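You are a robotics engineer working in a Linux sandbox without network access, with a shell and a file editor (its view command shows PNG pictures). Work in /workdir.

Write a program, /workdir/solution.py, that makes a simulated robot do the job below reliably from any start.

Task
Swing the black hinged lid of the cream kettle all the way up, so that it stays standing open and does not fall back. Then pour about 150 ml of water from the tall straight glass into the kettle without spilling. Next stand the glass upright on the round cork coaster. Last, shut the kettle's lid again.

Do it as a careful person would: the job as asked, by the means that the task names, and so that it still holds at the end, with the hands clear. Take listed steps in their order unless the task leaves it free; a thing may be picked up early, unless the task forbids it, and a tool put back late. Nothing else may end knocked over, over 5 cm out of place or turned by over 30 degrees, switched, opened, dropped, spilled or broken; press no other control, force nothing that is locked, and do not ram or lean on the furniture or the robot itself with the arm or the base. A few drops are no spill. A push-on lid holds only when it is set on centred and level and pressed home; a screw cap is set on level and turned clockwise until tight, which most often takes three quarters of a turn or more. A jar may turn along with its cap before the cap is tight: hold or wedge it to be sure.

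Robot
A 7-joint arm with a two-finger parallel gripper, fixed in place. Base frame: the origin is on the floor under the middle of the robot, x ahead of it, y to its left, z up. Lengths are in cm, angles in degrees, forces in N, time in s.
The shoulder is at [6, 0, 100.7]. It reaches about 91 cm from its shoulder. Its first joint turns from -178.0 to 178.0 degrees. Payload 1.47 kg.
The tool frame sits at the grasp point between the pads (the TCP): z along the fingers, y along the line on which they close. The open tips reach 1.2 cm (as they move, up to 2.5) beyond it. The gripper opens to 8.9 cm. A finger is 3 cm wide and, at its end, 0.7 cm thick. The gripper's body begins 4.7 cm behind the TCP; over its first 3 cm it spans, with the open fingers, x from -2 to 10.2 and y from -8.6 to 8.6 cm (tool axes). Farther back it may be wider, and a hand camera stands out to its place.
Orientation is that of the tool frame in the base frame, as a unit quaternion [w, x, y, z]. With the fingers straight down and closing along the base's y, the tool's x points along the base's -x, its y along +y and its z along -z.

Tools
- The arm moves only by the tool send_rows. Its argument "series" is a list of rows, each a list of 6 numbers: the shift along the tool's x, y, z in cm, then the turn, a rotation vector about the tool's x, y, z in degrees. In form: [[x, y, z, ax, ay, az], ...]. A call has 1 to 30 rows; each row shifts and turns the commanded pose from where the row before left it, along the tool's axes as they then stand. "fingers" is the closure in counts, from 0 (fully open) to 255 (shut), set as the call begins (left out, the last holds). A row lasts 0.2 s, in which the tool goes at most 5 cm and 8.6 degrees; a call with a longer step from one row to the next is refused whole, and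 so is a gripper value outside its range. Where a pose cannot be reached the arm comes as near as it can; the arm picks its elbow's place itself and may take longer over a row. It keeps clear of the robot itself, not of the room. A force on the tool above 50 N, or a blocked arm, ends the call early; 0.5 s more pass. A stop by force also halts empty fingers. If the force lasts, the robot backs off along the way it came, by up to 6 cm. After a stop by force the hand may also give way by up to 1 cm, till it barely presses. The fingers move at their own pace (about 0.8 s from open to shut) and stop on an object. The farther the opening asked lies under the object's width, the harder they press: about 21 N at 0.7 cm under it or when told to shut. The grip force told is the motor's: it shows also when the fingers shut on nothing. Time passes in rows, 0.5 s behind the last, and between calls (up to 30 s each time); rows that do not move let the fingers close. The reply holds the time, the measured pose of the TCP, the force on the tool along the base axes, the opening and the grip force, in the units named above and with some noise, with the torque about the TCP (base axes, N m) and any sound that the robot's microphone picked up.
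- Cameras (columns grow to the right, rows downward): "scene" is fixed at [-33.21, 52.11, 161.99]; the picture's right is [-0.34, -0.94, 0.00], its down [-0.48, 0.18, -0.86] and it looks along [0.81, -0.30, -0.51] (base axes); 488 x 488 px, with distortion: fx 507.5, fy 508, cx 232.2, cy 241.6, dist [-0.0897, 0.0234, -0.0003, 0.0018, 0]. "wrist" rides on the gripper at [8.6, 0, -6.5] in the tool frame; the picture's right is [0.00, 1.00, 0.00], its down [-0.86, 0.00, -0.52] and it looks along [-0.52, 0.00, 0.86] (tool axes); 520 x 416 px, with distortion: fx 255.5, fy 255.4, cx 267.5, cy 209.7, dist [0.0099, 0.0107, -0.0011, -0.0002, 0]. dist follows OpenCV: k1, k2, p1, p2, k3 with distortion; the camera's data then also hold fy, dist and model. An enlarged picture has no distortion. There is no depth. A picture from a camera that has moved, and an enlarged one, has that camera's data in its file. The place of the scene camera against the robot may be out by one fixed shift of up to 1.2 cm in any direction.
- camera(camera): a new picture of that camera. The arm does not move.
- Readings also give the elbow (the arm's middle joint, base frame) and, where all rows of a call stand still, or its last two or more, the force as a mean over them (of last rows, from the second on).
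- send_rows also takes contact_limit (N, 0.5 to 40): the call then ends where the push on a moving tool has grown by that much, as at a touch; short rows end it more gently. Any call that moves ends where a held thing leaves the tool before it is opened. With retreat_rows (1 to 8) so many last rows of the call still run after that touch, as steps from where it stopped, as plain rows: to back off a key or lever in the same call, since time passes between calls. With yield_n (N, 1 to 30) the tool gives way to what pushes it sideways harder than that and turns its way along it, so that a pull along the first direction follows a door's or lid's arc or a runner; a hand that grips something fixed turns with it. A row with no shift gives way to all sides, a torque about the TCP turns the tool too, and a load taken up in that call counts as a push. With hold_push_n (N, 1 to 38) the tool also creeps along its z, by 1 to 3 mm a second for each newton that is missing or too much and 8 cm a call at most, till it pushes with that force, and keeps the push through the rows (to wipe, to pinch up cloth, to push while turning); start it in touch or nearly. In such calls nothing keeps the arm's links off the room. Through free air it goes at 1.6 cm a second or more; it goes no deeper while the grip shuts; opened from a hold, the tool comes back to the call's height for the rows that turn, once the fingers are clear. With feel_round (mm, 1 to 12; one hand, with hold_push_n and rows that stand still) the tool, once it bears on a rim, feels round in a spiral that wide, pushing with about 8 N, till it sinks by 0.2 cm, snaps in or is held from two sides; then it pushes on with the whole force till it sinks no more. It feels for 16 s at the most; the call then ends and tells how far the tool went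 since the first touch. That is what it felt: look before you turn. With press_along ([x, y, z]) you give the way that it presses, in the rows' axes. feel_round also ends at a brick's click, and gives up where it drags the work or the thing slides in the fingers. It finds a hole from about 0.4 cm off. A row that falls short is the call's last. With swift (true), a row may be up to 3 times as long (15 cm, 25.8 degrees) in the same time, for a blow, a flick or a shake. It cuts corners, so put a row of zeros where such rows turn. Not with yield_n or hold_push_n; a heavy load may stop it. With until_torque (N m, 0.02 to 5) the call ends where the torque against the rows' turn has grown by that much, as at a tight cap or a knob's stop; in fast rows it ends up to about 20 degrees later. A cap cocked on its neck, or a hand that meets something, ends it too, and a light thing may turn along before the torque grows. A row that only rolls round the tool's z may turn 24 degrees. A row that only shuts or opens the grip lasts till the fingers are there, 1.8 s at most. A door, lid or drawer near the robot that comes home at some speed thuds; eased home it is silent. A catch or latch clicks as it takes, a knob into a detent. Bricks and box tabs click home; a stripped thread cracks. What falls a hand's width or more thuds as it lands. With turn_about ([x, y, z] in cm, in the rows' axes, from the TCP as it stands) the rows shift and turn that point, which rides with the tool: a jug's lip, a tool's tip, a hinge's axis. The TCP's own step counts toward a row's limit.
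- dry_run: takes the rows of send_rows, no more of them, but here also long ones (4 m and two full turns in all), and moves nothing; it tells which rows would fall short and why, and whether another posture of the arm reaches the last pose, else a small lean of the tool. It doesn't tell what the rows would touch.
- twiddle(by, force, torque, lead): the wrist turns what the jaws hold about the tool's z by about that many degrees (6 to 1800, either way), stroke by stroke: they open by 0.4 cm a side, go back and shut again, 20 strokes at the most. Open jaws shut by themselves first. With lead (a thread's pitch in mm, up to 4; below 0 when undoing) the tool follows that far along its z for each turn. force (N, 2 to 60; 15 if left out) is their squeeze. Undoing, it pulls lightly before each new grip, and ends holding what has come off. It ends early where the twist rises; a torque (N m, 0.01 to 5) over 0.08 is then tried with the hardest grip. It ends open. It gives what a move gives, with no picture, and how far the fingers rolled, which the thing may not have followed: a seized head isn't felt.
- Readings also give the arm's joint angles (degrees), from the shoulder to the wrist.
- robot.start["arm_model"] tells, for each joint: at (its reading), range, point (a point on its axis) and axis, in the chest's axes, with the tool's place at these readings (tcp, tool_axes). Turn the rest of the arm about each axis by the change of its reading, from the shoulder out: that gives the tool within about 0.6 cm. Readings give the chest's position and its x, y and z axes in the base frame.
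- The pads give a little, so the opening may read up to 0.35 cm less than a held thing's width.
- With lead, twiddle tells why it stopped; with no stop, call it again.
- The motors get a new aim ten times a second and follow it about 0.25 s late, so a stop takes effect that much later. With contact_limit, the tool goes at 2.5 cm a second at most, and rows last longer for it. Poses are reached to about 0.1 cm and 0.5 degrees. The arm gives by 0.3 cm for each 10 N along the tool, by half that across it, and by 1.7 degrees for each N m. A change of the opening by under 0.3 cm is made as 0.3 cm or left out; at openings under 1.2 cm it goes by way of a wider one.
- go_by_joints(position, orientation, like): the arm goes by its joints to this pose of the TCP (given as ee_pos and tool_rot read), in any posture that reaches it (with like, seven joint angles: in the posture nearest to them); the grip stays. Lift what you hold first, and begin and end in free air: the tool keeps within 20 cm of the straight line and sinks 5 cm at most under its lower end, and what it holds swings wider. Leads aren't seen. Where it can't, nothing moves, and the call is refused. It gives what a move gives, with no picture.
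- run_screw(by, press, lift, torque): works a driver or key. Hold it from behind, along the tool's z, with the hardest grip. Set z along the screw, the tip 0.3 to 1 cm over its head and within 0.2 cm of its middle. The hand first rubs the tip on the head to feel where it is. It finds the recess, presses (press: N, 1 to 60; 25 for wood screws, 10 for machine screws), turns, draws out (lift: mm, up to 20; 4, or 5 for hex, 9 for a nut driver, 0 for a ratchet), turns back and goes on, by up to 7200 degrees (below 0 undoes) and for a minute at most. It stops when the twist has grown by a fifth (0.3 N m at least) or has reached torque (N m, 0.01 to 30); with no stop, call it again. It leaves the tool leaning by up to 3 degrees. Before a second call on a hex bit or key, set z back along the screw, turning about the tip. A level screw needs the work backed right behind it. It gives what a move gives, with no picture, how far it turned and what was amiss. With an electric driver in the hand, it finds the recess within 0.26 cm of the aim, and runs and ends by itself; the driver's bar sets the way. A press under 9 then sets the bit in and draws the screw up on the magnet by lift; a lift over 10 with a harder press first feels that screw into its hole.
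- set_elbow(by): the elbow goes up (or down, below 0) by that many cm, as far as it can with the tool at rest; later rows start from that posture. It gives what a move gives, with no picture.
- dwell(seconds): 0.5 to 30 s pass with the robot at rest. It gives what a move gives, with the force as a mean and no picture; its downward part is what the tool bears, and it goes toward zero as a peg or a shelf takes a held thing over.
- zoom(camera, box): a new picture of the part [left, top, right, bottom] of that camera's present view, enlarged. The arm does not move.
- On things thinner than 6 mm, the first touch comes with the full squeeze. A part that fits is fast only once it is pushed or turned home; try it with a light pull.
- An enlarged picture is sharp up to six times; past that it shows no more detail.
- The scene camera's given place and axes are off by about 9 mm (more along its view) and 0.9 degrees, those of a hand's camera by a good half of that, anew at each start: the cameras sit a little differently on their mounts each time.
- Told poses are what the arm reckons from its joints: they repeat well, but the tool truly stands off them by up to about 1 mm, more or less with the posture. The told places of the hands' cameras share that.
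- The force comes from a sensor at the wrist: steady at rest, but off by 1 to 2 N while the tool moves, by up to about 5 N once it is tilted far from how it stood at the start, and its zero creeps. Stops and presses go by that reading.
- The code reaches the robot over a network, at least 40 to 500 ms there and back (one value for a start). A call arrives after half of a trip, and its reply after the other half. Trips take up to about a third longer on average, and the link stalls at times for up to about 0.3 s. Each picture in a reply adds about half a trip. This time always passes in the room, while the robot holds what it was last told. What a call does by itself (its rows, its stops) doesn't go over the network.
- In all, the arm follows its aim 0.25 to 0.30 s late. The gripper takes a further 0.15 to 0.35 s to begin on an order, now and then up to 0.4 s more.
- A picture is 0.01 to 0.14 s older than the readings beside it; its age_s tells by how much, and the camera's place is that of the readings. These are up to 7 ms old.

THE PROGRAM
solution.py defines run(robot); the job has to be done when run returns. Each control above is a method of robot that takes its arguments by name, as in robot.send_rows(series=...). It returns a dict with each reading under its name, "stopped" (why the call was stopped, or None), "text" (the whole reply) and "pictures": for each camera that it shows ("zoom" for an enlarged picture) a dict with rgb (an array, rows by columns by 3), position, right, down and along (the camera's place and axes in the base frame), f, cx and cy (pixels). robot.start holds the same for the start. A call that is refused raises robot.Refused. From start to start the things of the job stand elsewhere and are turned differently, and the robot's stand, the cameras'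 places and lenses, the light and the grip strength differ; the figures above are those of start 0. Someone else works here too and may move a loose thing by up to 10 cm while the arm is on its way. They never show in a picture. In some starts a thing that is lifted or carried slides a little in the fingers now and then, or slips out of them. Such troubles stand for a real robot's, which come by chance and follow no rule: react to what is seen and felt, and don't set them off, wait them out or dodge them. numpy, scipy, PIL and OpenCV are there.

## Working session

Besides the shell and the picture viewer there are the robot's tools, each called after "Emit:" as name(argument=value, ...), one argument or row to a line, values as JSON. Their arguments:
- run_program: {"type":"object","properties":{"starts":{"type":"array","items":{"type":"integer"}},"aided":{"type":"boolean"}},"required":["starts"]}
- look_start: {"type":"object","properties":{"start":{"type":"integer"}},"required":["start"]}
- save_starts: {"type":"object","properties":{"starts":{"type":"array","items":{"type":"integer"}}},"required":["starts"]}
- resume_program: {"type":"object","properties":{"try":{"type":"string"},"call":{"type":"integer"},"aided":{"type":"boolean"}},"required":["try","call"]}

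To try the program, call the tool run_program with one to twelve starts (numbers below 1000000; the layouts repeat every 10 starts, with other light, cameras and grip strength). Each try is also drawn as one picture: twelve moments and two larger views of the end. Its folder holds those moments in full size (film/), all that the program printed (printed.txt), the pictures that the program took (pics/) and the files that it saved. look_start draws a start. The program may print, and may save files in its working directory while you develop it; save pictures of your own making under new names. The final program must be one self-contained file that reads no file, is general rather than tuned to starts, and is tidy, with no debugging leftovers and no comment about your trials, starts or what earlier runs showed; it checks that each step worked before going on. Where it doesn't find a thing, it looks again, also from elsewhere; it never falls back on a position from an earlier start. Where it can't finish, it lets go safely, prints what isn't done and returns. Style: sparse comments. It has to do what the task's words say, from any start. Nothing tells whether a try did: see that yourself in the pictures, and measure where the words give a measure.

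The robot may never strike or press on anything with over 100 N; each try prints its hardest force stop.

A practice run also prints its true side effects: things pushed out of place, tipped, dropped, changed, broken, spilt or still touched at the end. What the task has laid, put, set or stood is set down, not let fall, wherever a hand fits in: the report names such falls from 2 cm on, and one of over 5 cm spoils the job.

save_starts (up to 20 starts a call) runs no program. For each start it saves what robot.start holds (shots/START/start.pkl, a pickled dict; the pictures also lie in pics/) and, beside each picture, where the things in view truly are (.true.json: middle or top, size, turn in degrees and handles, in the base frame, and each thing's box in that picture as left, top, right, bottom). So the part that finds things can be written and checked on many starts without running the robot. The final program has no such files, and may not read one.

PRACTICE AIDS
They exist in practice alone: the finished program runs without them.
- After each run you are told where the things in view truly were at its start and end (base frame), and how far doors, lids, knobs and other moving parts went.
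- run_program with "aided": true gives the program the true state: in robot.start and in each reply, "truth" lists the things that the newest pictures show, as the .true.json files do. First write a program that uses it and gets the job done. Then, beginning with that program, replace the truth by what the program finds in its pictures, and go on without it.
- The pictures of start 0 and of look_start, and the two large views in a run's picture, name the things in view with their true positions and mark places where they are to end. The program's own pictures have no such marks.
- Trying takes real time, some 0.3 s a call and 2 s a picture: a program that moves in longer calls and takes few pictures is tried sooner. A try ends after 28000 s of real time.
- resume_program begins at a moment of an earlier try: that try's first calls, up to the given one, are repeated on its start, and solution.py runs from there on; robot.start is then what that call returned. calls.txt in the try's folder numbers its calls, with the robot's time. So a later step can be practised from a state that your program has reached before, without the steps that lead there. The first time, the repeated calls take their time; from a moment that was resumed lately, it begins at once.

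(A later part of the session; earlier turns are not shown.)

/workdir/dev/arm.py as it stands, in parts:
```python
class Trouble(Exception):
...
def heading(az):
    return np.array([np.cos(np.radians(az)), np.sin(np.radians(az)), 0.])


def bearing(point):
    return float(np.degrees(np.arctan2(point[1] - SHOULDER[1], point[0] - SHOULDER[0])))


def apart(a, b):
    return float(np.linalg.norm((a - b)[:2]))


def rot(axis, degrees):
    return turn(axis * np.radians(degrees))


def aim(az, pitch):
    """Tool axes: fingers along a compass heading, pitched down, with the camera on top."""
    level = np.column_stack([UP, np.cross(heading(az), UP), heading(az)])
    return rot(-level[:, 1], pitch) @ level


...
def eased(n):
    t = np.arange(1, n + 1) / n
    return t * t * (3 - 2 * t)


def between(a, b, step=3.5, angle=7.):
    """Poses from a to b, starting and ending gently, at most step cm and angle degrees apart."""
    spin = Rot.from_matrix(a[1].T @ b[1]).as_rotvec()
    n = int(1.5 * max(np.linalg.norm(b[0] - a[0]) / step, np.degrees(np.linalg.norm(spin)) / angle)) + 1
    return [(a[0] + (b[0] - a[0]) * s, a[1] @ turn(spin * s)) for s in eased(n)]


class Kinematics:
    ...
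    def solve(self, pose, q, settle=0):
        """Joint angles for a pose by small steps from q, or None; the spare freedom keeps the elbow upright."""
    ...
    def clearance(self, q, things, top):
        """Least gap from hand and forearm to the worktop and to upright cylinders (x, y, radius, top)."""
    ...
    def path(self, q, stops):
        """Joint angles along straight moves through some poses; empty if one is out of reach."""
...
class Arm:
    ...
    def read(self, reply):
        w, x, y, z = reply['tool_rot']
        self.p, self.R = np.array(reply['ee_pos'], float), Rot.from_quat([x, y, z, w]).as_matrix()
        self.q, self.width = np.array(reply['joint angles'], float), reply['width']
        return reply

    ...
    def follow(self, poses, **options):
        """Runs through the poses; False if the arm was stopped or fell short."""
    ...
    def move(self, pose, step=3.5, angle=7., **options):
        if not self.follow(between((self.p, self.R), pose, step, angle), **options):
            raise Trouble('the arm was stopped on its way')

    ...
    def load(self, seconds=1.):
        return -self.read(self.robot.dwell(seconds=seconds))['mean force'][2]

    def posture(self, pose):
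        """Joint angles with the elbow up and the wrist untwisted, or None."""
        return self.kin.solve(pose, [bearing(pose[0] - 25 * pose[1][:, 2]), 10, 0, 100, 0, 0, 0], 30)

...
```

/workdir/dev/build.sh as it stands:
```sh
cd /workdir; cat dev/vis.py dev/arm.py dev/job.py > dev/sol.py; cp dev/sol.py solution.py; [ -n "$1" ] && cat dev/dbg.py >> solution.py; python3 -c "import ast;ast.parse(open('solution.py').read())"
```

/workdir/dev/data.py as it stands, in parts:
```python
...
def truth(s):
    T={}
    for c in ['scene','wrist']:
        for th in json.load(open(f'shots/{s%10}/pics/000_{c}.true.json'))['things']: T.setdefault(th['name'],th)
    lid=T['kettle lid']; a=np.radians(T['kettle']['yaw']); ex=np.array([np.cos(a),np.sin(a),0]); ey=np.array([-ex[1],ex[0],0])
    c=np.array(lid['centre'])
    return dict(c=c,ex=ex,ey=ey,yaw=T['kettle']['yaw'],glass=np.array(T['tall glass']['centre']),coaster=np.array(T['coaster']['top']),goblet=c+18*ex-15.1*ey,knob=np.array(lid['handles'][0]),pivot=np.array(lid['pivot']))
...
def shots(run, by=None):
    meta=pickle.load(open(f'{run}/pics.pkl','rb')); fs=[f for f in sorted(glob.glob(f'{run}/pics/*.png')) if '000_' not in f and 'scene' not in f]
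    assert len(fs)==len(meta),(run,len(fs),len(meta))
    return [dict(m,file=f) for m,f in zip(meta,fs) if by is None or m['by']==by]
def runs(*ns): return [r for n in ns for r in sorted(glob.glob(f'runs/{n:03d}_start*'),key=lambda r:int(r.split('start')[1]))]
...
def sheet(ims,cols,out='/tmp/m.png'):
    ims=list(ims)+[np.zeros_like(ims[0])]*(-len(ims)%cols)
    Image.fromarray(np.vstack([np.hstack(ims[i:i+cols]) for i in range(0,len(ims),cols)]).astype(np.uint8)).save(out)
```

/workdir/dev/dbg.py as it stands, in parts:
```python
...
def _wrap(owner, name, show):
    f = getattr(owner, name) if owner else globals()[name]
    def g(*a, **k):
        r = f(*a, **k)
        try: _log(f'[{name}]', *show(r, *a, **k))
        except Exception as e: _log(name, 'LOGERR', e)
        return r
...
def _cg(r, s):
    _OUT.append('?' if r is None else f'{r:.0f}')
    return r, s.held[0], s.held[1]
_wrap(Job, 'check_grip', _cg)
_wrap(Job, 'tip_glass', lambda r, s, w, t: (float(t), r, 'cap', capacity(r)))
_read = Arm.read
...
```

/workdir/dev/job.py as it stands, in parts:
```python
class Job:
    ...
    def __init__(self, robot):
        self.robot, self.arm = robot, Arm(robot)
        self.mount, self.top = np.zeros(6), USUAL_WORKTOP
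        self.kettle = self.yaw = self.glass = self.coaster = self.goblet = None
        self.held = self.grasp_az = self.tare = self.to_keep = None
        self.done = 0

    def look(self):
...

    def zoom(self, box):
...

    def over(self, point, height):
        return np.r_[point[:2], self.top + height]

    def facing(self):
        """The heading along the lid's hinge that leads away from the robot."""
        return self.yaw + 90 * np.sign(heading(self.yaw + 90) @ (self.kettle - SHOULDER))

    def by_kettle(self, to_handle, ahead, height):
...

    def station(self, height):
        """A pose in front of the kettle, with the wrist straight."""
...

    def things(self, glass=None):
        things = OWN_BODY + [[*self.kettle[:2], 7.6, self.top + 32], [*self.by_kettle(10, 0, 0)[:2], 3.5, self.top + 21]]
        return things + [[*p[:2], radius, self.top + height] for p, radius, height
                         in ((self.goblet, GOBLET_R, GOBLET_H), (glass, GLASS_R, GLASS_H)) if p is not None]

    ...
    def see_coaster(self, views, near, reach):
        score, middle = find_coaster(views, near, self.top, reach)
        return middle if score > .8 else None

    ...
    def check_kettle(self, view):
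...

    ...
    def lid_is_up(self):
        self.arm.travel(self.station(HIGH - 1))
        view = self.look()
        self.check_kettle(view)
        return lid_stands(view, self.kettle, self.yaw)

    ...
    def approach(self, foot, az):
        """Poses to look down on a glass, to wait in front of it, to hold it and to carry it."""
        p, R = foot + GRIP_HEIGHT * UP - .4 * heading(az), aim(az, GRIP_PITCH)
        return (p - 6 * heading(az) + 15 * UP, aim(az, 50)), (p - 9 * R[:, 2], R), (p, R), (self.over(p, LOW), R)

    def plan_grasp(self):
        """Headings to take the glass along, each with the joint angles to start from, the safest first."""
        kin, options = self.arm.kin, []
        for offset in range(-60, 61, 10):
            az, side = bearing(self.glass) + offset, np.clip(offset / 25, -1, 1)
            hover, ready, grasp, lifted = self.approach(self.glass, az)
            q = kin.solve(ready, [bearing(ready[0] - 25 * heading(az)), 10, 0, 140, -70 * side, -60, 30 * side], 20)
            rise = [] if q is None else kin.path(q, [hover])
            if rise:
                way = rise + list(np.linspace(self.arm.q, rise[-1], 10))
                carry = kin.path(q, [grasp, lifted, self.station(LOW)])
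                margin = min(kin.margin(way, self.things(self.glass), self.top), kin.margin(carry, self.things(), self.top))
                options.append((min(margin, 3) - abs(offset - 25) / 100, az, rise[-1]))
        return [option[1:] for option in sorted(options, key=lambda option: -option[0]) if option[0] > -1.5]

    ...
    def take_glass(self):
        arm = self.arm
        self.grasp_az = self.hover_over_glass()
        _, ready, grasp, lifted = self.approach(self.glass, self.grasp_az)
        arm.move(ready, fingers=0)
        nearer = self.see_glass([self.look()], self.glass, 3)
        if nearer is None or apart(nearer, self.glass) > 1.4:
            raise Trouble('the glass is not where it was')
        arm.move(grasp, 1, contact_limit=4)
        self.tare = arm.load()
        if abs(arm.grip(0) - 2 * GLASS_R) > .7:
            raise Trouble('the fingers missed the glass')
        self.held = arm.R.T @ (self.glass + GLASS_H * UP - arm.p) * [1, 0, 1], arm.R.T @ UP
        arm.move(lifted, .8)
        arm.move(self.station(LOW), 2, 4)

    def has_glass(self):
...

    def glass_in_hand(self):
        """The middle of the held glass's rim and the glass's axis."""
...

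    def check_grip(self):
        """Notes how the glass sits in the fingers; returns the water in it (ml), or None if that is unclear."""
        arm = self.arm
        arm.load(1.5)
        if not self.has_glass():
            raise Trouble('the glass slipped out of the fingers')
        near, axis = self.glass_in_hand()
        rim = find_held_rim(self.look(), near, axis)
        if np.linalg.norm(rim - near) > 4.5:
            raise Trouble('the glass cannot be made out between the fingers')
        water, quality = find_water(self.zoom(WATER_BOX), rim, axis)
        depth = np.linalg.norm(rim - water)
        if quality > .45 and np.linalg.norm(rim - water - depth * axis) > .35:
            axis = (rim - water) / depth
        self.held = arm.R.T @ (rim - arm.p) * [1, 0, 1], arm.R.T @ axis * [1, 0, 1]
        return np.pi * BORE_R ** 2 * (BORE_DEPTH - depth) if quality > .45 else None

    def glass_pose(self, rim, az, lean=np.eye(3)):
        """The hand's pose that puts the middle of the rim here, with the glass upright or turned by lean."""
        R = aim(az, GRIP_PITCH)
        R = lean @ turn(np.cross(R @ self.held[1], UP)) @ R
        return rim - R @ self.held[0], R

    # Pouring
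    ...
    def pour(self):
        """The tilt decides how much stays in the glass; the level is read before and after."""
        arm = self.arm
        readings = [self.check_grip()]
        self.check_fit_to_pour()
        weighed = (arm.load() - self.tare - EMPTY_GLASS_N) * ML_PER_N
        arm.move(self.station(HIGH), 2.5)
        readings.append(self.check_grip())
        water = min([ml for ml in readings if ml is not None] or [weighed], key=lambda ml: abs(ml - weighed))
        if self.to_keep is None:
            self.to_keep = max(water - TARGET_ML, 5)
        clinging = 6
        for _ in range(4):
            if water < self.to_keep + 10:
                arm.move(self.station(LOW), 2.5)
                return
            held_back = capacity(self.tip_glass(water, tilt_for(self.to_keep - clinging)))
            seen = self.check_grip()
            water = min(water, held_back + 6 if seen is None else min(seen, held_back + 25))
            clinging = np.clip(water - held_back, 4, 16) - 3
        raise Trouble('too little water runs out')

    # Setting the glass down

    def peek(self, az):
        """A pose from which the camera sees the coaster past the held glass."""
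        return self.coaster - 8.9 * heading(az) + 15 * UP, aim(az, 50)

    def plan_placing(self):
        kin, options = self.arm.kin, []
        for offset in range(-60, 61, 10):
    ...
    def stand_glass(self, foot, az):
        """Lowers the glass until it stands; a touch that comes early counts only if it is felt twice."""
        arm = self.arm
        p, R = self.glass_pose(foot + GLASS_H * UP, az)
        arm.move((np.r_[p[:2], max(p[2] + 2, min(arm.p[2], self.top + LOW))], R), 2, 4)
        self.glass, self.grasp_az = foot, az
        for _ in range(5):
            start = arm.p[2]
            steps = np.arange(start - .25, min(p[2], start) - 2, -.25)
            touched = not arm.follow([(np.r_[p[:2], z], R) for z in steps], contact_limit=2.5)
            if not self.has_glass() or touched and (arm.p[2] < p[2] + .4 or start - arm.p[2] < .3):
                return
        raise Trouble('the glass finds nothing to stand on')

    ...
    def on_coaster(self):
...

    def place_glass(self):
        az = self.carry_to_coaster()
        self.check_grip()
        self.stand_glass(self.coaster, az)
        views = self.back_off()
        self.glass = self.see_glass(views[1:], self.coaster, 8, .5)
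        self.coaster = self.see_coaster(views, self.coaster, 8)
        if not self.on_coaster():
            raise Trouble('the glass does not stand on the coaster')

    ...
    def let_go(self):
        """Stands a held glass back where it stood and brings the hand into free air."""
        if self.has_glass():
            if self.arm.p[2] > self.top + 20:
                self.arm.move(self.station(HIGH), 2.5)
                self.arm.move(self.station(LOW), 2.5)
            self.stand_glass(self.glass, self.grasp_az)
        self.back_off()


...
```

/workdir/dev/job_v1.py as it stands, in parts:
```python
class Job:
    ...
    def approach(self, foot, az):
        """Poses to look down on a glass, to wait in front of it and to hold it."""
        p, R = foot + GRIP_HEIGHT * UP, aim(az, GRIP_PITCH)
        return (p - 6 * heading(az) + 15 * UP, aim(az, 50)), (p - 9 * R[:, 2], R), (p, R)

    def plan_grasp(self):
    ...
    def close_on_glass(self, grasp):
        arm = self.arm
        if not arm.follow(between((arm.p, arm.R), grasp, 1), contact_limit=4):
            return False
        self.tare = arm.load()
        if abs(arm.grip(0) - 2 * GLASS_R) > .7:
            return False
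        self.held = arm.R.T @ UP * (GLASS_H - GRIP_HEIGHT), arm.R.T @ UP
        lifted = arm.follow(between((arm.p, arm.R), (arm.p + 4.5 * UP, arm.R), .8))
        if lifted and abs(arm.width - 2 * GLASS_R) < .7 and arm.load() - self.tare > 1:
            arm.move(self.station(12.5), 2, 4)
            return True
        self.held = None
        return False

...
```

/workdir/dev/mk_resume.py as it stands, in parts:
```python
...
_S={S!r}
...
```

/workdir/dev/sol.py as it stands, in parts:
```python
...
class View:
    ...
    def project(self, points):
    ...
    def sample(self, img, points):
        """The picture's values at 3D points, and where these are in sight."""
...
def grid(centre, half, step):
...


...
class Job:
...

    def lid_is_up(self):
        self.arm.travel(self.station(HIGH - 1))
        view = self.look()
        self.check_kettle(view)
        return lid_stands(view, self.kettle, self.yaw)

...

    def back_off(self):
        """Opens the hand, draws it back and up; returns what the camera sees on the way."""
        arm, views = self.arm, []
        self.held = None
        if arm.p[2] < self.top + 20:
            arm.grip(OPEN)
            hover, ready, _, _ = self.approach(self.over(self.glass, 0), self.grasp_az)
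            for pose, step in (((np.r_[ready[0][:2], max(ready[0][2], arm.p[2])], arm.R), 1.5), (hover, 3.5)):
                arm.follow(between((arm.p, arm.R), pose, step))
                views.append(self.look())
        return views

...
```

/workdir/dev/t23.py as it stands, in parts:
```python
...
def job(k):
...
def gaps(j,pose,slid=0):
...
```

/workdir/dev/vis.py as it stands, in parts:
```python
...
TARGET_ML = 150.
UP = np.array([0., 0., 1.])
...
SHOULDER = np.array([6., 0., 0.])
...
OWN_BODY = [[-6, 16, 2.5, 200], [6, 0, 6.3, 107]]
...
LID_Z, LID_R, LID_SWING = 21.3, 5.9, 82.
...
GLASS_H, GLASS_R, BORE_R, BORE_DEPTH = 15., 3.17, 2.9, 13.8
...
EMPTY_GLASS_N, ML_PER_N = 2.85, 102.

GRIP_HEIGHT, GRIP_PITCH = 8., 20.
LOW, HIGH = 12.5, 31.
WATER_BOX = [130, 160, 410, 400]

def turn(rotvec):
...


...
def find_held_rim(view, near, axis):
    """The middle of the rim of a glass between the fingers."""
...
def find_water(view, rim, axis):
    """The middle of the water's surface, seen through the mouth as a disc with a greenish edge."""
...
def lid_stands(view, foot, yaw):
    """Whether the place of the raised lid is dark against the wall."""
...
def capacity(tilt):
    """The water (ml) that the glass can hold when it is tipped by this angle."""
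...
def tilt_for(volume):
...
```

```bash
cd /workdir; cat > dev/t24.py <<'E'
import sys; sys.path.insert(0,'dev')
from t23 import *
def sim(kin,q,poses):
    Q=[q]
    for ps in poses:
        Q.append(kin.solve(ps,Q[-1]))
        if Q[-1] is None: return None
    return np.array(Q)
H=[17, 16, 13.2, 10.2, 8.5, 7.3, 6.5, 5.3, 4.3]
def tp(j,f,off=0,pitch=0,H=H,lx=-2.8,ly=0):
    az=bearing(j.by_kettle(-8,0,0))+off
    R=rot(heading(az),f)@aim(az,pitch)
    lip=j.by_kettle(lx,ly,LID_Z+np.interp(f,[0,20,30,40,50,60,70,80,90],H))
    return lip-GLASS_R*R[:,1]-R@j.held[0],R
if __name__=='__main__':
  for off,pitch in ((0,0),(6,0),(0,-6)):
    print(off,pitch)
    for k in range(10):
        j=job(k); kin=j.arm.kin; T=truth(k); j.glass=j.over(T['glass'],0); j.goblet=j.over(T['goblet'],0); j.arm.q=j.arm.posture(j.station(30))
        az,q=j.plan_grasp()[0]; hv,rd,gr,lf=j.approach(j.glass,az); q=kin.path(q,[rd,gr,lf,j.station(LOW)])[-1]
        hi=j.station(HIGH); lev=(hi[0]+2*UP,aim(bearing(hi[0]),pitch))
        A=between(j.station(LOW),hi,2.5); B=between(hi,lev,2.5,4)+between(lev,tp(j,0,off,pitch),2); C=[tp(j,f,off,pitch) for f in np.arange(2.5,83,2.5)]
        D=C[::-1]+B[::-1]+A[::-1]; out=[]
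        for ph in (A,B,C,D):
            Q=sim(kin,q,ph); q=Q[-1]; out.append(f'{np.abs(np.diff(Q,axis=0)).max():2.0f}'+str(q.round().astype(int)))
        g=np.array([gaps(j,ps) for ps in B+C])
        print(k,*out,*([g.min(0).round(1),(g.argmin(0)-len(B)+1)*2.5] if k<3 else []))
E
python3 dev/t24.py | tr -s ' '
```

```text
0 0
0 5[ 55 -31 -9 141 -25 0 20] 7[ 26 12 25 114 0 -35 -5] 2[ 17 18 45 115 15 -41 59] 8[ 14 -13 31 159 -12 -39 13] [2.5 0.9 6.5 2. ] [-2.5 50. 82.5 2.5]
1 6[ 60 -20 -9 133 -22 -3 19] 8[ 34 22 23 101 4 -31 -12] 2[ 23 30 50 101 21 -39 42] 11[ 15 -1 39 149 -1 -38 1] [2.3 0.9 6.7 2. ] [-2.5 50. 40. 0. ]
2 6[ 8 -36 -12 143 -35 2 28] 8[-33 10 35 118 0 -36 -6] 2[-41 17 55 119 16 -43 56] 11[-46 -19 37 162 -21 -41 23] [2.7 0.9 6.3 2. ] [ 0. 50. 82.5 2.5]
3 6[ 58 -31 -12 141 -34 0 28] 9[ 17 13 35 114 3 -35 -9] 2[ 8 22 58 115 19 -43 50] 12[ 1 -15 42 159 -17 -40 20]
4 7[107 -33 -14 141 -38 1 31] 11[ 60 12 39 116 3 -35 -10] 2[ 51 22 61 116 19 -43 49] 16[ 44 -18 44 160 -21 -41 24]
5 6[ 57 -31 -11 141 -32 0 26] 8[ 20 13 32 114 2 -35 -8] 2[ 10 20 54 115 17 -42 53] 11[ 4 -14 39 159 -16 -40 18]
6 4[ 58 -20 -5 133 -14 -4 11] 6[ 41 21 14 101 0 -31 -4] 2[ 29 27 39 102 17 -38 52] 7[ 31 -1 23 149 -1 -38 1]
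7 5[ 50 -32 -9 142 -26 0 21] 7[ 20 12 27 114 0 -35 -6] 2[ 10 19 48 115 16 -41 57] 8[ 7 -13 32 160 -12 -40 14]
8 12[ 63 -21 -18 131 -43 -1 36] 18[ 15 26 46 101 15 -32 -31] 2[ 8 44 75 98 29 -45 16] 40[-25 -6 70 150 -8 -38 10]
9 17[ 67 -33 -26 137 -62 7 49] 26[ -6 19 62 113 14 -36 -28] 1[ -8 43 86 111 29 -51 16] 28[-16 -18 50 159 -23 -42 27]
6 0
0 5[ 55 -31 -9 141 -25 0 20] 7[ 27 12 17 113 -23 -36 16] 2[ 19 14 34 118 -6 -40 80] 7[ 17 -13 29 159 -11 -39 12] [2.2 0.9 6.7 2. ] [-2.5 50. 42.5 0. ]
1 6[ 60 -20 -9 133 -22 -3 19] 8[ 29 22 23 101 -19 -31 8] 2[ 18 28 47 105 3 -36 60] 10[ 18 -1 36 149 -1 -38 1] [2.1 0.9 6.7 2. ] [-5. 50. 40. 0.]
2 6[ 8 -36 -12 143 -35 2 28] 8[-30 9 25 117 -22 -37 14] 2[-36 12 40 122 -6 -41 79] 10[-43 -18 35 162 -19 -40 22] [2.4 0.9 6.6 2. ] [ 0. 50. 82.5 0. ]
3 6[ 58 -31 -12 141 -34 0 28] 9[ 18 13 27 113 -21 -35 11] 2[ 10 16 46 118 -3 -39 73] 11[ 4 -15 39 159 -16 -40 18]
4 7[107 -33 -14 141 -38 1 31] 11[ 62 12 30 115 -21 -36 11] 2[ 54 16 48 120 -3 -40 73] 13[ 47 -17 42 160 -19 -41 22]
5 6[ 57 -31 -11 141 -32 0 26] 8[ 21 12 24 113 -21 -35 13] 2[ 13 16 42 118 -4 -39 75] 10[ 7 -14 36 159 -14 -40 17]
6 4[ 58 -20 -5 133 -14 -4 11] 6[ 36 21 13 100 -23 -32 15] 2[ 26 25 36 105 -2 -35 70] 6[ 34 -1 20 149 -1 -38 1]
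7 5[ 50 -32 -9 142 -26 0 21] 7[ 21 12 19 113 -23 -36 15] 2[ 13 15 36 118 -6 -39 78] 7[ 10 -13 29 160 -11 -39 13]
8 12[ 63 -21 -18 131 -43 -1 36] 18[ 9 26 46 102 -7 -30 -12] 1[ 2 39 72 104 18 -38 31] 35[-25 -6 71 150 -9 -38 11]
9 17[ 67 -33 -26 137 -62 7 49] 26[ -7 17 54 114 -11 -34 -5] 2[-13 31 78 117 14 -41 41] 29[-16 -18 50 159 -23 -42 27]
0 -6
0 5[ 55 -31 -9 141 -25 0 20] 7[ 25 17 27 112 0 -43 -8] 2[ 22 22 46 110 29 -46 45] 8[ 13 -13 31 159 -12 -39 14] [2.5 0.6 6.2 2.4] [-2.5 50. 82.5 -5. ]
1 6[ 60 -20 -9 133 -22 -3 19] 9[ 34 27 25 98 2 -39 -12] 2[ 30 33 47 95 32 -44 33] 11[ 14 -1 39 149 -1 -38 1] [2.4 0.6 6.3 2.4] [-2.5 50. 82.5 -5. ]
2 6[ 8 -36 -12 143 -35 2 28] 9[-33 15 38 116 1 -44 -10] 2[-37 22 58 114 30 -49 41] 12[-46 -19 37 162 -21 -41 24] [2.7 0.5 6. 2.4] [ 0. 50. 82.5 -5. ]
3 6[ 58 -31 -12 141 -34 0 28] 9[ 18 18 37 112 2 -43 -13] 2[ 14 26 58 109 31 -49 37] 13[ 0 -15 42 159 -17 -40 20]
4 7[107 -33 -14 141 -38 1 31] 10[ 61 18 41 114 2 -44 -14] 2[ 57 27 62 111 31 -50 35] 17[ 44 -18 44 160 -21 -41 24]
5 6[ 57 -31 -11 141 -32 0 26] 8[ 20 18 34 112 1 -43 -11] 2[ 16 25 55 110 30 -48 39] 11[ 4 -15 39 159 -16 -40 18]
6 4[ 58 -20 -5 133 -14 -4 11] 7[ 41 25 15 98 -1 -39 -6] 2[ 37 30 36 96 30 -42 41] 7[ 31 -1 23 149 -1 -38 1]
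7 5[ 50 -32 -9 142 -26 0 21] 7[ 20 17 29 112 0 -43 -9] 2[ 16 23 48 110 29 -47 43] 8[ 6 -13 32 160 -13 -40 15]
8 12[ 63 -21 -18 131 -43 -1 36] 19[ 15 32 48 98 9 -40 -31] 2[ 14 47 73 92 32 -52 11] 35[-25 -6 71 150 -8 -38 11]
9 17[ 67 -33 -26 137 -62 7 49] 27[ -3 26 60 111 9 -44 -29] 1[ 0 45 83 105 32 -58 12] 34[ 92 -30 -51 143 -148 17 128]
```

```bash
cd /workdir; cat > dev/t25.py <<'E'
import sys; sys.path.insert(0,'dev')
from t24 import *
def pose(j,f,h,lx,ly=0,off=12):
    az=j.facing()+off; R=rot(heading(az),f)@aim(az,0)
    return j.by_kettle(lx,ly,LID_Z+h)-GLASS_R*R[:,1]-R@j.held[0],R
j=job(0)
for off,lx,ly in ((12,-2.8,0),(12,-2.4,0),(12,-2.8,-.6),(18,-2.6,0),(6,-2.6,0)):
    out=[]
    for f in range(0,91,10):
        for h in np.arange(20,1,-.1):
            g=gaps(j,pose(j,f,h,lx,ly,off))
            if min(g[1],g[3])<2: break
        out.append(f'{h+.1:.1f}({g[0]:.1f})')
    print(off,lx,ly,*out)
F=[0,20,30,40,50,60,70,80,90]; HH=[18.5,17.3,15,12.3,10,8.2,6.8,5.5,4.3]
def tp(j,f,spare=0): return pose(j,f,np.interp(f,F,HH)+spare,np.interp(f,[0,40],[-4.5,-2.7]))
for k in range(10):
    j=job(k); kin=j.arm.kin; T=truth(k); j.glass=j.over(T['glass'],0); j.goblet=j.over(T['goblet'],0); j.arm.q=j.arm.posture(j.station(30))
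    az,q=j.plan_grasp()[0]; hv,rd,gr,lf=j.approach(j.glass,az); q=kin.path(q,[rd,gr,lf,j.station(LOW)])[-1]; q0=q
    lev=lambda h:(j.station(h)[0],aim(bearing(j.station(h)[0]),0))
    A=between(j.station(LOW),lev(24),2,2.5); B=between(lev(24),lev(33),2)+between(lev(33),tp(j,0),2); C=[tp(j,f) for f in 82*eased(40)]
    D=C[::-1]+B[::-1]+A[::-1]; out=[]; cl=[]; j6=[]
    for ph in (A,B,C,D):
        Q=sim(kin,q,ph); q=Q[-1]; out.append(f'{np.abs(np.diff(Q,axis=0)).max():2.0f}'+str(q.round().astype(int))); j6.append(Q[:,5].max())
        cl+=[kin.clearance(x,OWN_BODY+[[*j.goblet[:2],4.3,108]],91) for x in Q]
    g=np.array([gaps(j,ps) for ps in A+B+C])
    print(k,q0.round().astype(int),*out,round(max(j6)),round(min(cl),1),*([g.min(0).round(1),g.argmin(0)-len(A+B)] if k<2 else []))
E
python3 dev/t25.py | tr -s ' '
```

```text
12 -2.8 0 17.0(2.2) 16.3(3.1) 13.9(4.5) 10.8(6.0) 10.6(6.3) 9.8(5.5) 8.4(4.4) 7.2(3.5) 6.0(2.8) 4.6(2.4)
12 -2.4 0 17.0(1.8) 16.4(2.7) 14.6(4.0) 11.0(5.5) 10.6(6.0) 9.9(5.2) 8.6(4.0) 7.3(3.1) 6.2(2.4) 4.9(2.0)
12 -2.8 -0.6 17.0(2.2) 16.4(3.2) 14.6(4.4) 11.0(5.9) 10.6(6.5) 9.6(5.5) 8.1(4.4) 7.0(3.6) 5.6(2.9) 4.0(2.5)
18 -2.6 0 17.0(1.8) 16.4(2.6) 14.7(3.9) 11.2(5.2) 10.6(5.8) 9.9(4.9) 8.6(3.8) 7.3(2.9) 6.2(2.2) 4.8(1.9)
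6 -2.6 0 17.0(2.3) 16.3(3.2) 13.8(4.6) 10.8(6.1) 10.6(6.5) 9.8(5.7) 8.6(4.6) 7.3(3.7) 6.1(3.0) 4.9(2.6)
0 [ 28 -11 19 160 -6 -40 7] 2[ 28 -14 19 157 -4 -54 7] 4[ 32 11 13 112 -23 -34 17] 2[ 23 14 28 118 -10 -40 83] 4[ 28 -11 19 160 -6 -40 7] -33 8.1 [2.6 1.6 6.6 3.5] [39 33 22 -4]
1 [ 36 0 19 149 0 -39 0] 2[ 35 -3 19 146 -1 -53 1] 4[ 38 20 18 100 -6 -29 -1] 2[ 23 27 44 104 10 -37 55] 4[ 34 0 20 149 0 -39 0] -29 8.1 [2.6 1.6 6.6 3.5] [39 33 22 -4]
2 [-29 -15 24 163 -11 -40 13] 2[-30 -19 24 160 -8 -54 12] 4[-22 9 14 113 -36 -36 28] 2[-28 10 25 121 -23 -42 95] 4[-30 -15 24 163 -11 -40 13] -35 5.3
3 [ 21 -11 26 160 -8 -40 10] 2[ 20 -14 26 156 -6 -54 9] 4[ 25 11 21 112 -21 -33 14] 2[ 15 15 38 118 -8 -39 79] 4[ 19 -12 27 160 -9 -40 10] -33 7.7
4 [ 65 -13 28 161 -10 -40 12] 2[ 64 -16 28 157 -7 -54 12] 4[ 69 10 26 114 -15 -33 8] 2[ 59 14 42 119 -2 -40 74] 4[ 62 -13 30 161 -11 -41 13] -33 1.7
5 [ 23 -11 24 160 -8 -40 9] 2[ 22 -14 24 157 -5 -54 9] 4[ 27 11 19 112 -22 -33 15] 2[ 17 14 35 118 -9 -39 80] 4[ 21 -11 25 160 -8 -40 9] -33 8.1
6 [ 43 0 11 149 0 -39 0] 2[ 43 -3 11 146 0 -53 1] 4[ 43 20 10 99 -9 -29 4] 2[ 28 25 35 104 7 -36 62] 4[ 43 0 12 149 0 -39 0] -29 8.1
7 [ 22 -11 20 160 -6 -40 7] 2[ 21 -14 20 157 -4 -54 7] 4[ 27 12 9 108 -38 -36 31] 2[ 19 14 22 117 -25 -41 96] 4[ 22 -11 19 160 -6 -40 7] -35 8.1
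8 [ 11 -1 38 150 -1 -39 2] 2[ 11 -4 37 147 -2 -53 4] 4[ 18 22 35 100 -13 -28 -1] 2[ 5 32 61 106 8 -35 47] 4[ 7 -2 41 150 -2 -39 2] -28 7.3
9 [ -8 -15 45 159 -17 -41 20] 2[ -8 -19 44 156 -12 -55 20] 5[ 1 14 40 110 -32 -33 18] 2[-10 21 60 119 -13 -37 74] 5[-11 -16 47 159 -18 -42 22] -32 3.1
```

```bash
cd /workdir; python3 - <<'E'
s=open('dev/job.py').read()
def rep(a,b):
    global s
    assert s.count(a)==1,(s.count(a),a)
    s=s.replace(a,b)
def block(a,b,new):
    global s
    s=s[:s.index(a)]+new+s[s.index(b):]
block('    def facing(','    def things(','''    def side(self):
        """1 if the kettle's handle is on the right as the robot sees it, else -1."""
        return np.sign(heading(self.yaw + 90) @ (self.kettle - SHOULDER))

    def facing(self):
        """The heading along the lid's hinge that leads away from the robot."""
        return self.yaw + 90 * self.side()

    def by_kettle(self, to_handle, ahead, height):
        return self.kettle + to_handle * heading(self.yaw) + ahead * heading(self.facing()) + height * UP

    def station(self, height=CARRY_HEIGHT, pitch=GRIP_PITCH):
        """A pose in front of the kettle, pointing straight away from the shoulder."""
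        p = self.by_kettle(-6, -16, height)
        return p, aim(bearing(p), pitch)

''')
rep('''        return middle if score > .8 else None''','''        expected = self.coaster is not None and apart(middle, self.coaster) < 2
        return middle if score > (.55 if expected else .8) else None''')
rep('self.station(HIGH - 1)','self.station(30)')
rep('''        p, R = foot + GRIP_HEIGHT * UP - .4 * heading(az), aim(az, GRIP_PITCH)
        return (p - 6 * heading(az) + 15 * UP, aim(az, 50)), (p - 9 * R[:, 2], R), (p, R), (self.over(p, LOW), R)''',
'''        p, R = foot + GRIP_HEIGHT * UP, aim(az, GRIP_PITCH)
        hover = p - 6 * heading(az) + 15 * UP, aim(az, 50)
        return hover, (p - 9 * R[:, 2], R), (p, R), (self.over(p, CARRY_HEIGHT), R)''')
rep('''        arm.move(grasp, 1, contact_limit=4)
''','''        arm.follow(between((arm.p, arm.R), grasp, 1), contact_limit=4)
        if np.linalg.norm(arm.p - grasp[0]) > .8:
            raise Trouble('something is in the way of the fingers')
''')
rep('''        arm.move(lifted, .8)
        arm.move(self.station(LOW), 2, 4)
''','''        arm.move(lifted, .8)
''')
block('    def check_grip(','    # Setting the glass down','''    def note_grip(self, view):
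        """Notes where the glass sits in the fingers."""
        arm = self.arm
        if not self.has_glass():
            raise Trouble('the glass slipped out of the fingers')
        near, axis = self.glass_in_hand()
        rim = find_held_rim(view, near, axis)
        if np.linalg.norm(rim - near) > 4.5:
            raise Trouble('the glass cannot be made out between the fingers')
        self.held = arm.R.T @ (rim - arm.p) * [1, 0, 1], self.held[1]

    def read_level(self):
        """The water (ml) in the upright glass, or None if that is unclear; also notes if the glass has turned."""
        self.weight = self.arm.load(1.5) - self.tare
        self.note_grip(self.look())
        rim, axis = self.glass_in_hand()
        water, quality = find_water(self.zoom(WATER_BOX), rim, axis)
        depth = np.linalg.norm(rim - water)
        if quality > .6 and np.linalg.norm(rim - water - depth * axis) > .35:
            self.held = self.held[0], self.arm.R.T @ (rim - water) / depth * [1, 0, 1]
        return np.pi * BORE_R ** 2 * (BORE_DEPTH - depth) if quality > .45 else None

    # Pouring

    def tipped(self, roll, spare=0.):
        """The level hand, rolled towards the handle, with the lip as low over the mouth as glass and fingers allow."""
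        height = np.interp(roll, [0, 20, 30, 40, 50, 60, 70, 80, 90], [18.5, 17.5, 15, 12, 10, 8.3, 7, 5.7, 4.4])
        lip = self.by_kettle(np.interp(roll, [0, 40], [-4.5, -2.7]), -.4, LID_Z + height + spare)
        az = self.facing() + 12 * self.side()
        R = rot(heading(az), roll * self.side()) @ aim(az, 0)
        return lip - GLASS_R * self.side() * R[:, 1] - R @ self.held[0], R

    def roll_for(self, volume):
        """The hand's roll at which the glass can hold just this much."""
        return np.degrees(np.arccos(min(np.cos(np.radians(tilt_for(volume))) / self.held[1][0], 1)))

    def check_seat(self):
        rim, axis = self.held
        if abs(rim @ axis - GLASS_H + GRIP_HEIGHT) > 1.5 or abs(np.degrees(np.arcsin(-axis[2])) - GRIP_PITCH) > 8:
            raise Trouble('the glass has slid in the fingers')

    def tip_glass(self, water, to_hold):
        """Tips the glass over the kettle, slowly once the water runs; returns what it could hold at the lowest."""
        arm = self.arm
        self.check_seat()
        arm.move(self.station(24, 0), 2, 2.5)
        view = self.look()
        self.note_grip(view)
        self.check_seat()
        self.check_kettle(view)
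        if not lid_stands(view, self.kettle, self.yaw):
            raise Trouble('the lid is not open')
        arm.move(self.station(33, 0), 2)
        arm.move(self.tipped(0), 2)
        last = self.roll_for(to_hold)
        first = min(self.roll_for(water), last) - 3
        arm.follow([self.tipped(roll) for roll in np.r_[first * eased(30), np.arange(first, last, .5), [last] * 15]])
        tilt = np.degrees(np.arccos(min(self.glass_in_hand()[1][2], 1)))
        roll = np.degrees(np.arccos(min(arm.R[2, 0], 1)))
        arm.follow([self.tipped(roll * (1 - s), 1.5 * s) for s in np.sin(np.linspace(0, np.pi / 2, 46)[1:])])
        self.return_to_station()
        return capacity(tilt)

    def return_to_station(self):
        if self.arm.p[2] > self.top + 26:
            self.arm.move(self.station(33, 0), 2)
            self.arm.move(self.station(24, 0), 2)
        self.arm.move(self.station(), 2, 2.5)

    def pour(self):
        """The tilt decides how much stays in the glass; the level is read before and after."""
        readings = [self.read_level()]
        self.check_seat()
        self.arm.move(self.station(), 2, 4)
        readings.append(self.read_level())
        weighed = (self.weight - EMPTY_GLASS_N) * ML_PER_N
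        water = min([ml for ml in readings if ml is not None] or [weighed], key=lambda ml: abs(ml - weighed))
        if self.to_keep is None:
            self.to_keep = max(water - TARGET_ML, 5)
        lagging = 8
        for _ in range(4):
            if water < self.to_keep + 10:
                return
            held_back = self.tip_glass(water, self.to_keep - lagging)
            seen = self.read_level()
            water = min(water, held_back + 8 if seen is None else min(seen, held_back + 25))
            lagging = np.clip(water - held_back - 6, 3, 14)
        if water >= self.to_keep + 10:
            raise Trouble('too little water runs out')

''')
rep('self.coaster - 8.9 * heading(az)','self.coaster - 8.5 * heading(az)')
rep('''        p, R = self.glass_pose(foot + GLASS_H * UP, az)
        arm.move((np.r_[p[:2], max(p[2] + 2, min(arm.p[2], self.top + LOW))], R), 2, 4)''','''        R = aim(az, GRIP_PITCH)
        R = turn(np.cross(R @ self.held[1], UP)) @ R
        p = foot + GLASS_H * UP - R @ self.held[0]
        arm.move((np.r_[p[:2], max(p[2] + 2, min(arm.p[2], self.top + CARRY_HEIGHT))], R), 2, 4)''')
rep('''        self.check_grip()
        self.stand_glass(self.coaster, az)''','''        self.note_grip(self.look())
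        self.stand_glass(self.coaster, az)''')
rep('''        self.coaster = self.see_coaster(views, self.coaster, 8)
        if not self.on_coaster():''','''        coaster = self.see_coaster(views, self.coaster, 8)
        if coaster is None or self.glass is None or apart(self.glass, coaster) > 2.5:''')
rep('''                self.arm.move(self.station(HIGH), 2.5)
                self.arm.move(self.station(LOW), 2.5)
''','''                self.return_to_station()
''')
rep('self.held = self.grasp_az = self.tare = self.to_keep = None','self.held = self.grasp_az = self.tare = self.weight = self.to_keep = None')
s=s.replace('self.station(LOW)','self.station()')
open('dev/job.py','w').write(s)
s=open('dev/vis.py').read()
rep('GRIP_HEIGHT, GRIP_PITCH = 8., 20.\nLOW, HIGH = 12.5, 31.\n','GRIP_HEIGHT, GRIP_PITCH, CARRY_HEIGHT = 8., 20., 12.5\n')
open('dev/vis.py','w').write(s)
s=open('dev/dbg.py').read()
rep("_wrap(Job, 'check_grip', _cg)","_wrap(Job, 'read_level', _cg)")
rep("return r, s.held[0], s.held[1]","return r, s.held[0], s.held[1], s.weight")
rep("(float(t), r, 'cap', capacity(r))","(float(w), float(t), r)")
open('dev/dbg.py','w').write(s)
E
grep -n 'LOW\|HIGH' dev/job.py; sh dev/build.sh dbg
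```

```text
(no output)
```

Emit:
run_program(
  starts=[14,11,12,19],
)

```text
start 14: the program ran to its end; ended at 204 s after 92 calls; force stops 0; side effects: none; picture: runs/013_start14/film.png
truly, at the start (base frame, cm): kettle lid middle [6.5, 64.9, 112.5], turned to -0.0 degrees (shut 0.0, open 82.0); tall glass middle [-1.1, 42.6, 98.5], turned 94.0 degrees; kettle middle [9.3, 64.8, 102.4], turned 0.0 degrees; coaster top [9.8, 44.7, 91.6], turned 84.0 degrees; sponge middle [23.0, 34.8, 92.6]
truly, at the end (base frame, cm): kettle lid middle [6.6, 64.8, 112.5], turned to -0.0 degrees (shut 0.0, open 82.0); tall glass middle [9.7, 44.8, 99.1], turned 70.0 degrees; kettle middle [9.4, 64.8, 102.4], turned 0.0 degrees; kettle switch middle [11.8, 55.1, 94.8], turned to 0.0 degrees (shut 0.0, open 14.0); coaster middle [9.8, 44.7, 91.3], turned 84.0 degrees; used goblet middle [24.5, 49.8, 99.5], turned -90.0 degrees; kettle base middle [6.2, 64.8, 92.1], turned 0.0 degrees; kettle base plug middle [-5.0, 83.8, 110.0], turned 0.0 degrees; sponge middle [23.0, 34.8, 92.6]; kettle base cord middle [-2.6, 80.1, 95.6]
truly, parts that move: kettle lid turns from 0 (shut) to 82 (open) degrees: -0 at the start, -0 to 82 on the way, -0 at the end; kettle switch turns from 0 (shut) to 14 (open) degrees: 0 at the start, 0 to 0 on the way, 0 at the end; tap spout turns from 0 (shut) to 60 (open) degrees: 0 at the start, 0 to 0 on the way, 0 at the end
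220 219 61 <click>

start 11: the program ran to its end; ended at 188 s after 97 calls; force stops 0; side effects: none; picture: runs/013_start11/film.png
truly, at the start (base frame, cm): kettle lid middle [54.0, 51.8, 112.5], turned to -0.0 degrees (shut 0.0, open 82.0); tall glass middle [35.1, 38.9, 98.5], turned -60.0 degrees; kettle middle [56.0, 49.8, 102.4], turned -45.0 degrees; coaster top [25.8, 27.8, 91.6], turned -50.0 degrees; sponge middle [44.4, 19.0, 92.6]
truly, at the end (base frame, cm): kettle lid middle [54.0, 51.9, 112.5], turned to -0.0 degrees (shut 0.0, open 82.0); tall glass middle [25.5, 28.2, 99.1], turned -47.0 degrees; kettle middle [56.0, 50.0, 102.4], turned -44.0 degrees; kettle switch middle [51.0, 41.3, 94.8], turned to 0.0 degrees (shut 0.0, open 14.0); used goblet middle [56.1, 28.5, 99.5], turned -135.0 degrees; kettle base middle [53.7, 52.1, 92.1], turned -45.0 degrees; kettle base plug middle [59.2, 73.4, 110.0], turned -45.0 degrees; coaster middle [25.8, 27.8, 91.3], turned -50.0 degrees; sponge middle [44.4, 19.0, 92.6]; kettle base cord middle [58.3, 69.1, 95.6]; top sink unit drawer middle [45.6, 35.9, 77.9], slid to 0.0 (shut 0.0, open 47.5)
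truly, parts that move: kettle lid turns from 0 (shut) to 82 (open) degrees: -0 at the start, -0 to 81.8 on the way, -0 at the end; kettle switch turns from 0 (shut) to 14 (open) degrees: 0 at the start, 0 to 0 on the way, 0 at the end; top sink unit drawer slides from 0 (shut) to 475 (open) mm: 0 at the start, 0 to 0 on the way, 0 at the end; second sink unit drawer slides from 0 (shut) to 475 (open) mm: 0 at the start, 0 to 0 on the way, 0 at the end; tap spout turns from 0 (shut) to 60 (open) degrees: 0 at the start, 0 to 0 on the way, 0 at the end
222 222 72 <click>

start 12: the program ran to its end; ended at 195 s after 96 calls; force stops 0; side effects: none; picture: runs/013_start12/film.png
truly, at the start (base frame, cm): kettle lid middle [69.9, -6.6, 112.5], turned to -0.0 degrees (shut 0.0, open 82.0); tall glass middle [48.3, 4.3, 98.5], turned -55.0 degrees; kettle middle [69.8, -9.4, 102.4], turned -90.0 degrees; coaster top [40.1, -9.8, 91.6], turned -70.0 degrees; coaster middle [40.1, -9.8, 91.3], turned -70.0 degrees; sponge middle [39.8, -23.0, 92.6]; used goblet middle [54.8, -24.5, 99.5], turned 180.0 degrees
truly, at the end (base frame, cm): kettle lid middle [69.8, -6.8, 112.5], turned to -0.0 degrees (shut 0.0, open 82.0); tall glass middle [40.0, -9.4, 99.1], turned -66.0 degrees; kettle middle [69.8, -9.6, 102.4], turned -89.0 degrees; kettle switch middle [60.2, -12.1, 94.8], turned to 0.0 degrees (shut 0.0, open 14.0); used goblet middle [54.8, -24.5, 99.5], turned 180.0 degrees; kettle base middle [69.8, -6.2, 92.1], turned -90.0 degrees; coaster middle [40.1, -9.8, 91.3], turned -70.0 degrees; kettle base plug middle [88.8, 5.0, 110.0], turned -90.0 degrees; kettle base cord middle [85.1, 2.6, 95.6]; top sink unit drawer middle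 [52.6, -11.9, 77.9], slid to 0.0 (shut 0.0, open 47.5)
truly, parts that move: kettle lid turns from 0 (shut) to 82 (open) degrees: -0 at the start, -0 to 81.9 on the way, -0 at the end; kettle switch turns from 0 (shut) to 14 (open) degrees: 0 at the start, 0 to 0 on the way, 0 at the end; top sink unit drawer slides from 0 (shut) to 475 (open) mm: 0 at the start, 0 to 0 on the way, 0 at the end; second sink unit drawer slides from 0 (shut) to 475 (open) mm: 0 at the start, 0 to 0 on the way, 0 at the end; tap spout turns from 0 (shut) to 60 (open) degrees: 0 at the start, 0 to 0 on the way, 0 at the end
224 224 77 <click>

start 19: the program ran to its end; ended at 210 s after 97 calls; force stops 0; side effects: none; picture: runs/013_start19/film.png
truly, at the start (base frame, cm): kettle lid middle [57.6, 41.2, 112.5], turned to -0.0 degrees (shut 0.0, open 82.0); tall glass middle [28.6, 17.3, 98.5], turned -151.0 degrees; kettle middle [59.5, 39.2, 102.4], turned -45.0 degrees; coaster top [51.0, 24.5, 91.6], turned 39.0 degrees; used goblet middle [59.6, 17.9, 99.5], turned -135.0 degrees; kettle switch middle [54.4, 30.7, 94.8], turned to 0.0 degrees (shut 0.0, open 14.0)
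truly, at the end (base frame, cm): kettle lid middle [57.5, 41.2, 112.5], turned to -0.0 degrees (shut 0.0, open 82.0); tall glass middle [50.5, 25.0, 99.1], turned 151.0 degrees; kettle middle [59.4, 39.1, 102.4], turned -45.0 degrees; coaster top [51.0, 24.5, 91.6], turned 39.0 degrees; kettle switch middle [54.3, 30.6, 94.8], turned to 0.0 degrees (shut 0.0, open 14.0); used goblet middle [59.6, 17.9, 99.5], turned -135.0 degrees; coaster middle [51.0, 24.5, 91.3], turned 39.0 degrees; kettle base middle [57.3, 41.4, 92.1], turned -45.0 degrees; kettle base plug middle [62.8, 62.8, 110.0], turned -45.0 degrees; sponge middle [47.9, 8.4, 92.6]; kettle base cord middle [61.8, 58.5, 95.6]; top sink unit drawer middle [49.2, 25.3, 77.9], slid to 0.0 (shut 0.0, open 47.5)
truly, parts that move: kettle lid turns from 0 (shut) to 82 (open) degrees: -0 at the start, -0 to 81.9 on the way, -0 at the end; kettle switch turns from 0 (shut) to 14 (open) degrees: 0 at the start, 0 to 0 on the way, 0 at the end; top sink unit drawer slides from 0 (shut) to 475 (open) mm: 0 at the start, 0 to 0 on the way, 0 at the end; second sink unit drawer slides from 0 (shut) to 475 (open) mm: 0 at the start, 0 to 0 on the way, 0 at the end
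212 207 52 <click>
```

```bash
cd /workdir; cat > dev/wet.py <<'E'
import sys; sys.path.insert(0,'dev')
from data import *
import cv2
from sol import *
ims=[]
for r in runs(*map(int,sys.argv[1:])):
    S=shots(r); c=[m for m in S if m['by']=='back_off']
    if not c: continue
    m=c[-1]; v=view(m); A=rot(UP,m['yaw']); pl=grid(np.zeros(3),14,.11)[::-1]+[-2,-8,0.3]
    im=v.sample(v.rgb,m['kettle']+pl@A.T)[0].astype(np.uint8).copy(); cv2.putText(im,r[5:],(5,20),0,.6,(255,0,0),2)
    m=[m for m in S if m['by']=='lid_is_up'][-2]; v=view(m); u=v.project(m['kettle']+[[0,0,17]])[0].astype(int); h=im.shape[0]
    im2=cv2.resize(v.rgb[u[1]-95:u[1]+95,u[0]-105:u[0]+85],(h,h)).astype(np.uint8)
    ims.append(np.hstack([im,im2]))
sheet(ims,2 if len(ims)<5 else 3)
E
python3 dev/wet.py 13; for r in runs/013_start*; do echo $r; grep -A11 'PIC.*tip_glass' $r/log.txt | cut -c1-95|tr -s ' '; grep -E 'find_water|find_coaster' $r/log.txt | awk '{print $1,$NF,$3}' | tr '\n' ' '; echo; done
```

```text
runs/013_start11
PIC 18 tip_glass
[find_held_rim] [-0.16 0.08 0.01]
[fit_kettle] 1 [53.96 52.18 90.99] 315.69 0.70
[lid_stands] True
[follow] True 7 [ 33. -14. 17. 139. -8. -37. 11.] err [-0.05 -0.1 -0.01] 90.50 [-0.5, -2.5,
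[follow] True 14 [ 34. 20. 21. 100. -9. -29. 1.] err [-0.06 0.16 -0.07] 93.90 [-0.5, -2.3
[follow] True 90 [ 21. 27. 46. 105. 8. -36. 54.] err [-0.01 -0.01 0.02] 113.60 [-0.3, -2.
[follow] True 45 [ 34. 19. 22. 99. -9. -27. 2.] err [-0.06 -0.06 0.01] 123.80 [-0.3, -2.
[follow] True 14 [ 30. -14. 19. 139. -9. -37. 12.] err [-0.01 0.09 0.01] 127.20 [-0.3, -2.
[follow] True 7 [ 29. -3. 24. 146. -1. -53. 2.] err [ 0.03 0.01 -0.01] 129.10 [-0.4, -2.6
[follow] True 13 [ 30. 0. 25. 149. -0. -39. -0.] err [ 0.03 -0.01 -0.05] 132.30 [-0.3, -1.
[tip_glass] 221.75 63.75 67.98
[find_coaster] 91.59] 1.00 [find_water] 0.64 -0.12 [find_water] 0.80 -0.07 [find_water] 0.98 -0.05 [find_coaster] 91.59] 0.98 [find_coaster] 91.59] 0.90 
runs/013_start12
PIC 18 tip_glass
[find_held_rim] [-0.01 0.09 -0.02]
[fit_kettle] 1 [69.64 -6.25 91.03] 276.82 0.79
[lid_stands] True
[follow] True 7 [-24. -30. 13. 152. -22. -35. 25.] err [-0.06 0.05 0. ] 94.40 [1.2, -0.9, 
[follow] True 14 [-22. 8. 14. 114. -36. -37. 28.] err [ 0.04 -0.03 0.1 ] 98.00 [0.7, -0.7,
[follow] True 90 [-26. 9. 23. 122. -24. -42. 94.] err [ 0. -0.01 -0.07] 118.00 [0.7, -0.9
[follow] True 45 [-22. 7. 13. 112. -39. -35. 32.] err [-0.09 -0.03 0.07] 128.30 [0.9, -0.6
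[follow] True 14 [-27. -30. 14. 151. -25. -35. 28.] err [ 0.08 -0.06 0. ] 131.70 [1.2, -0.9
[follow] True 7 [-34. -20. 27. 160. -9. -54. 15.] err [ 0.01 0.05 -0.03] 133.80 [1.1, -0.9,
[follow] True 13 [-34. -16. 28. 163. -15. -40. 16.] err [ 0.05 -0. 0.02] 137.10 [0.9, -1.1
[tip_glass] 223.93 65.93 69.06
[find_coaster] 91.63] 1.00 [find_water] 0.77 0.04 [find_water] 0.70 0.03 [find_water] 1.00 0.02 [find_coaster] 91.63] 0.98 [find_coaster] 91.63] 0.91 
runs/013_start14
PIC 17 tip_glass
[find_held_rim] [ 0.02 -0.1 0.04]
[fit_kettle] 1 [ 6.22 64.78 91.01] -0.02 0.74
[lid_stands] True
[follow] True 7 [ 66. -28. 18. 149. -23. -37. 28.] err [ 0.01 -0.02 0.01] 97.80 [-0.7, -0.6,
[follow] True 14 [ 64. 9. 30. 115. -16. -33. 8.] err [-0.08 0.05 0.06] 101.50 [-0.2, -0.
[follow] True 90 [ 58. 13. 42. 121. -3. -40. 73.] err [-0.1 -0.07 0.09] 122.00 [-0.4, -0.
[follow] True 45 [ 65. 8. 29. 114. -17. -31. 10.] err [-0.01 0.02 0.07] 132.70 [-0.5, -0.
[follow] True 14 [ 65. -28. 19. 149. -26. -37. 30.] err [ 0.06 0.05 -0.06] 136.30 [-0.7, -0.
[follow] True 7 [ 57. -18. 34. 158. -10. -54. 16.] err [ 0.01 -0.04 -0.02] 138.60 [-0.7, -0.5
[follow] True 13 [ 57. -14. 34. 161. -14. -40. 16.] err [-0.05 0.01 0. ] 142.00 [-0.7, -0.
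[tip_glass] 220.27 62.27 62.61
[find_coaster] 91.61] 1.00 [find_water] 0.54 0. [find_water] 0.74 0.01 [find_water] 0.76 -0.07 [find_coaster] 91.61] 0.94 [find_coaster] 91.61] 0.88 
runs/013_start19
PIC 18 tip_glass
[find_held_rim] [ 0.05 0.19 -0.02]
[fit_kettle] 1 [57.5 41.16 90.91] 317.23 0.84
[lid_stands] True
[follow] True 7 [ 2. -29. 26. 147. -31. -39. 38.] err [-0.03 -0.06 0.08] 106.90 [-0.5, 0.3,
[follow] True 14 [ 2. 13. 38. 111. -32. -33. 19.] err [-0.01 0.04 0. ] 110.50 [-0.4, 0.8
[follow] True 89 [ -8. 19. 57. 119. -16. -38. 77.] err [ 0.02 0. -0.03] 130.80 [-0.4, 0.7
[follow] True 45 [ 1. 13. 39. 109. -36. -32. 23.] err [ 0.01 0.01 -0.04] 141.50 [-0.3, 0.6
[follow] True 14 [ -1. -30. 28. 147. -32. -39. 40.] err [-0.01 -0.02 0.08] 145.20 [0.0, 0.6,
[follow] True 7 [-13. -21. 48. 156. -13. -56. 23.] err [-0.03 -0.01 -0.01] 147.50 [-0.2, 0.6,
[follow] True 13 [-12. -16. 48. 159. -18. -42. 22.] err [ 0.08 -0.01 0.05] 150.90 [-0.2, 0.6
[tip_glass] 206.76 48.76 48.51
[find_coaster] 91.51] 1.00 [find_water] 0.93 -0.34 [find_water] 0.75 0.07 [find_water] 0.98 0.19 [find_coaster] 91.51] 0.96 [find_coaster] 91.51] 0.72 
```

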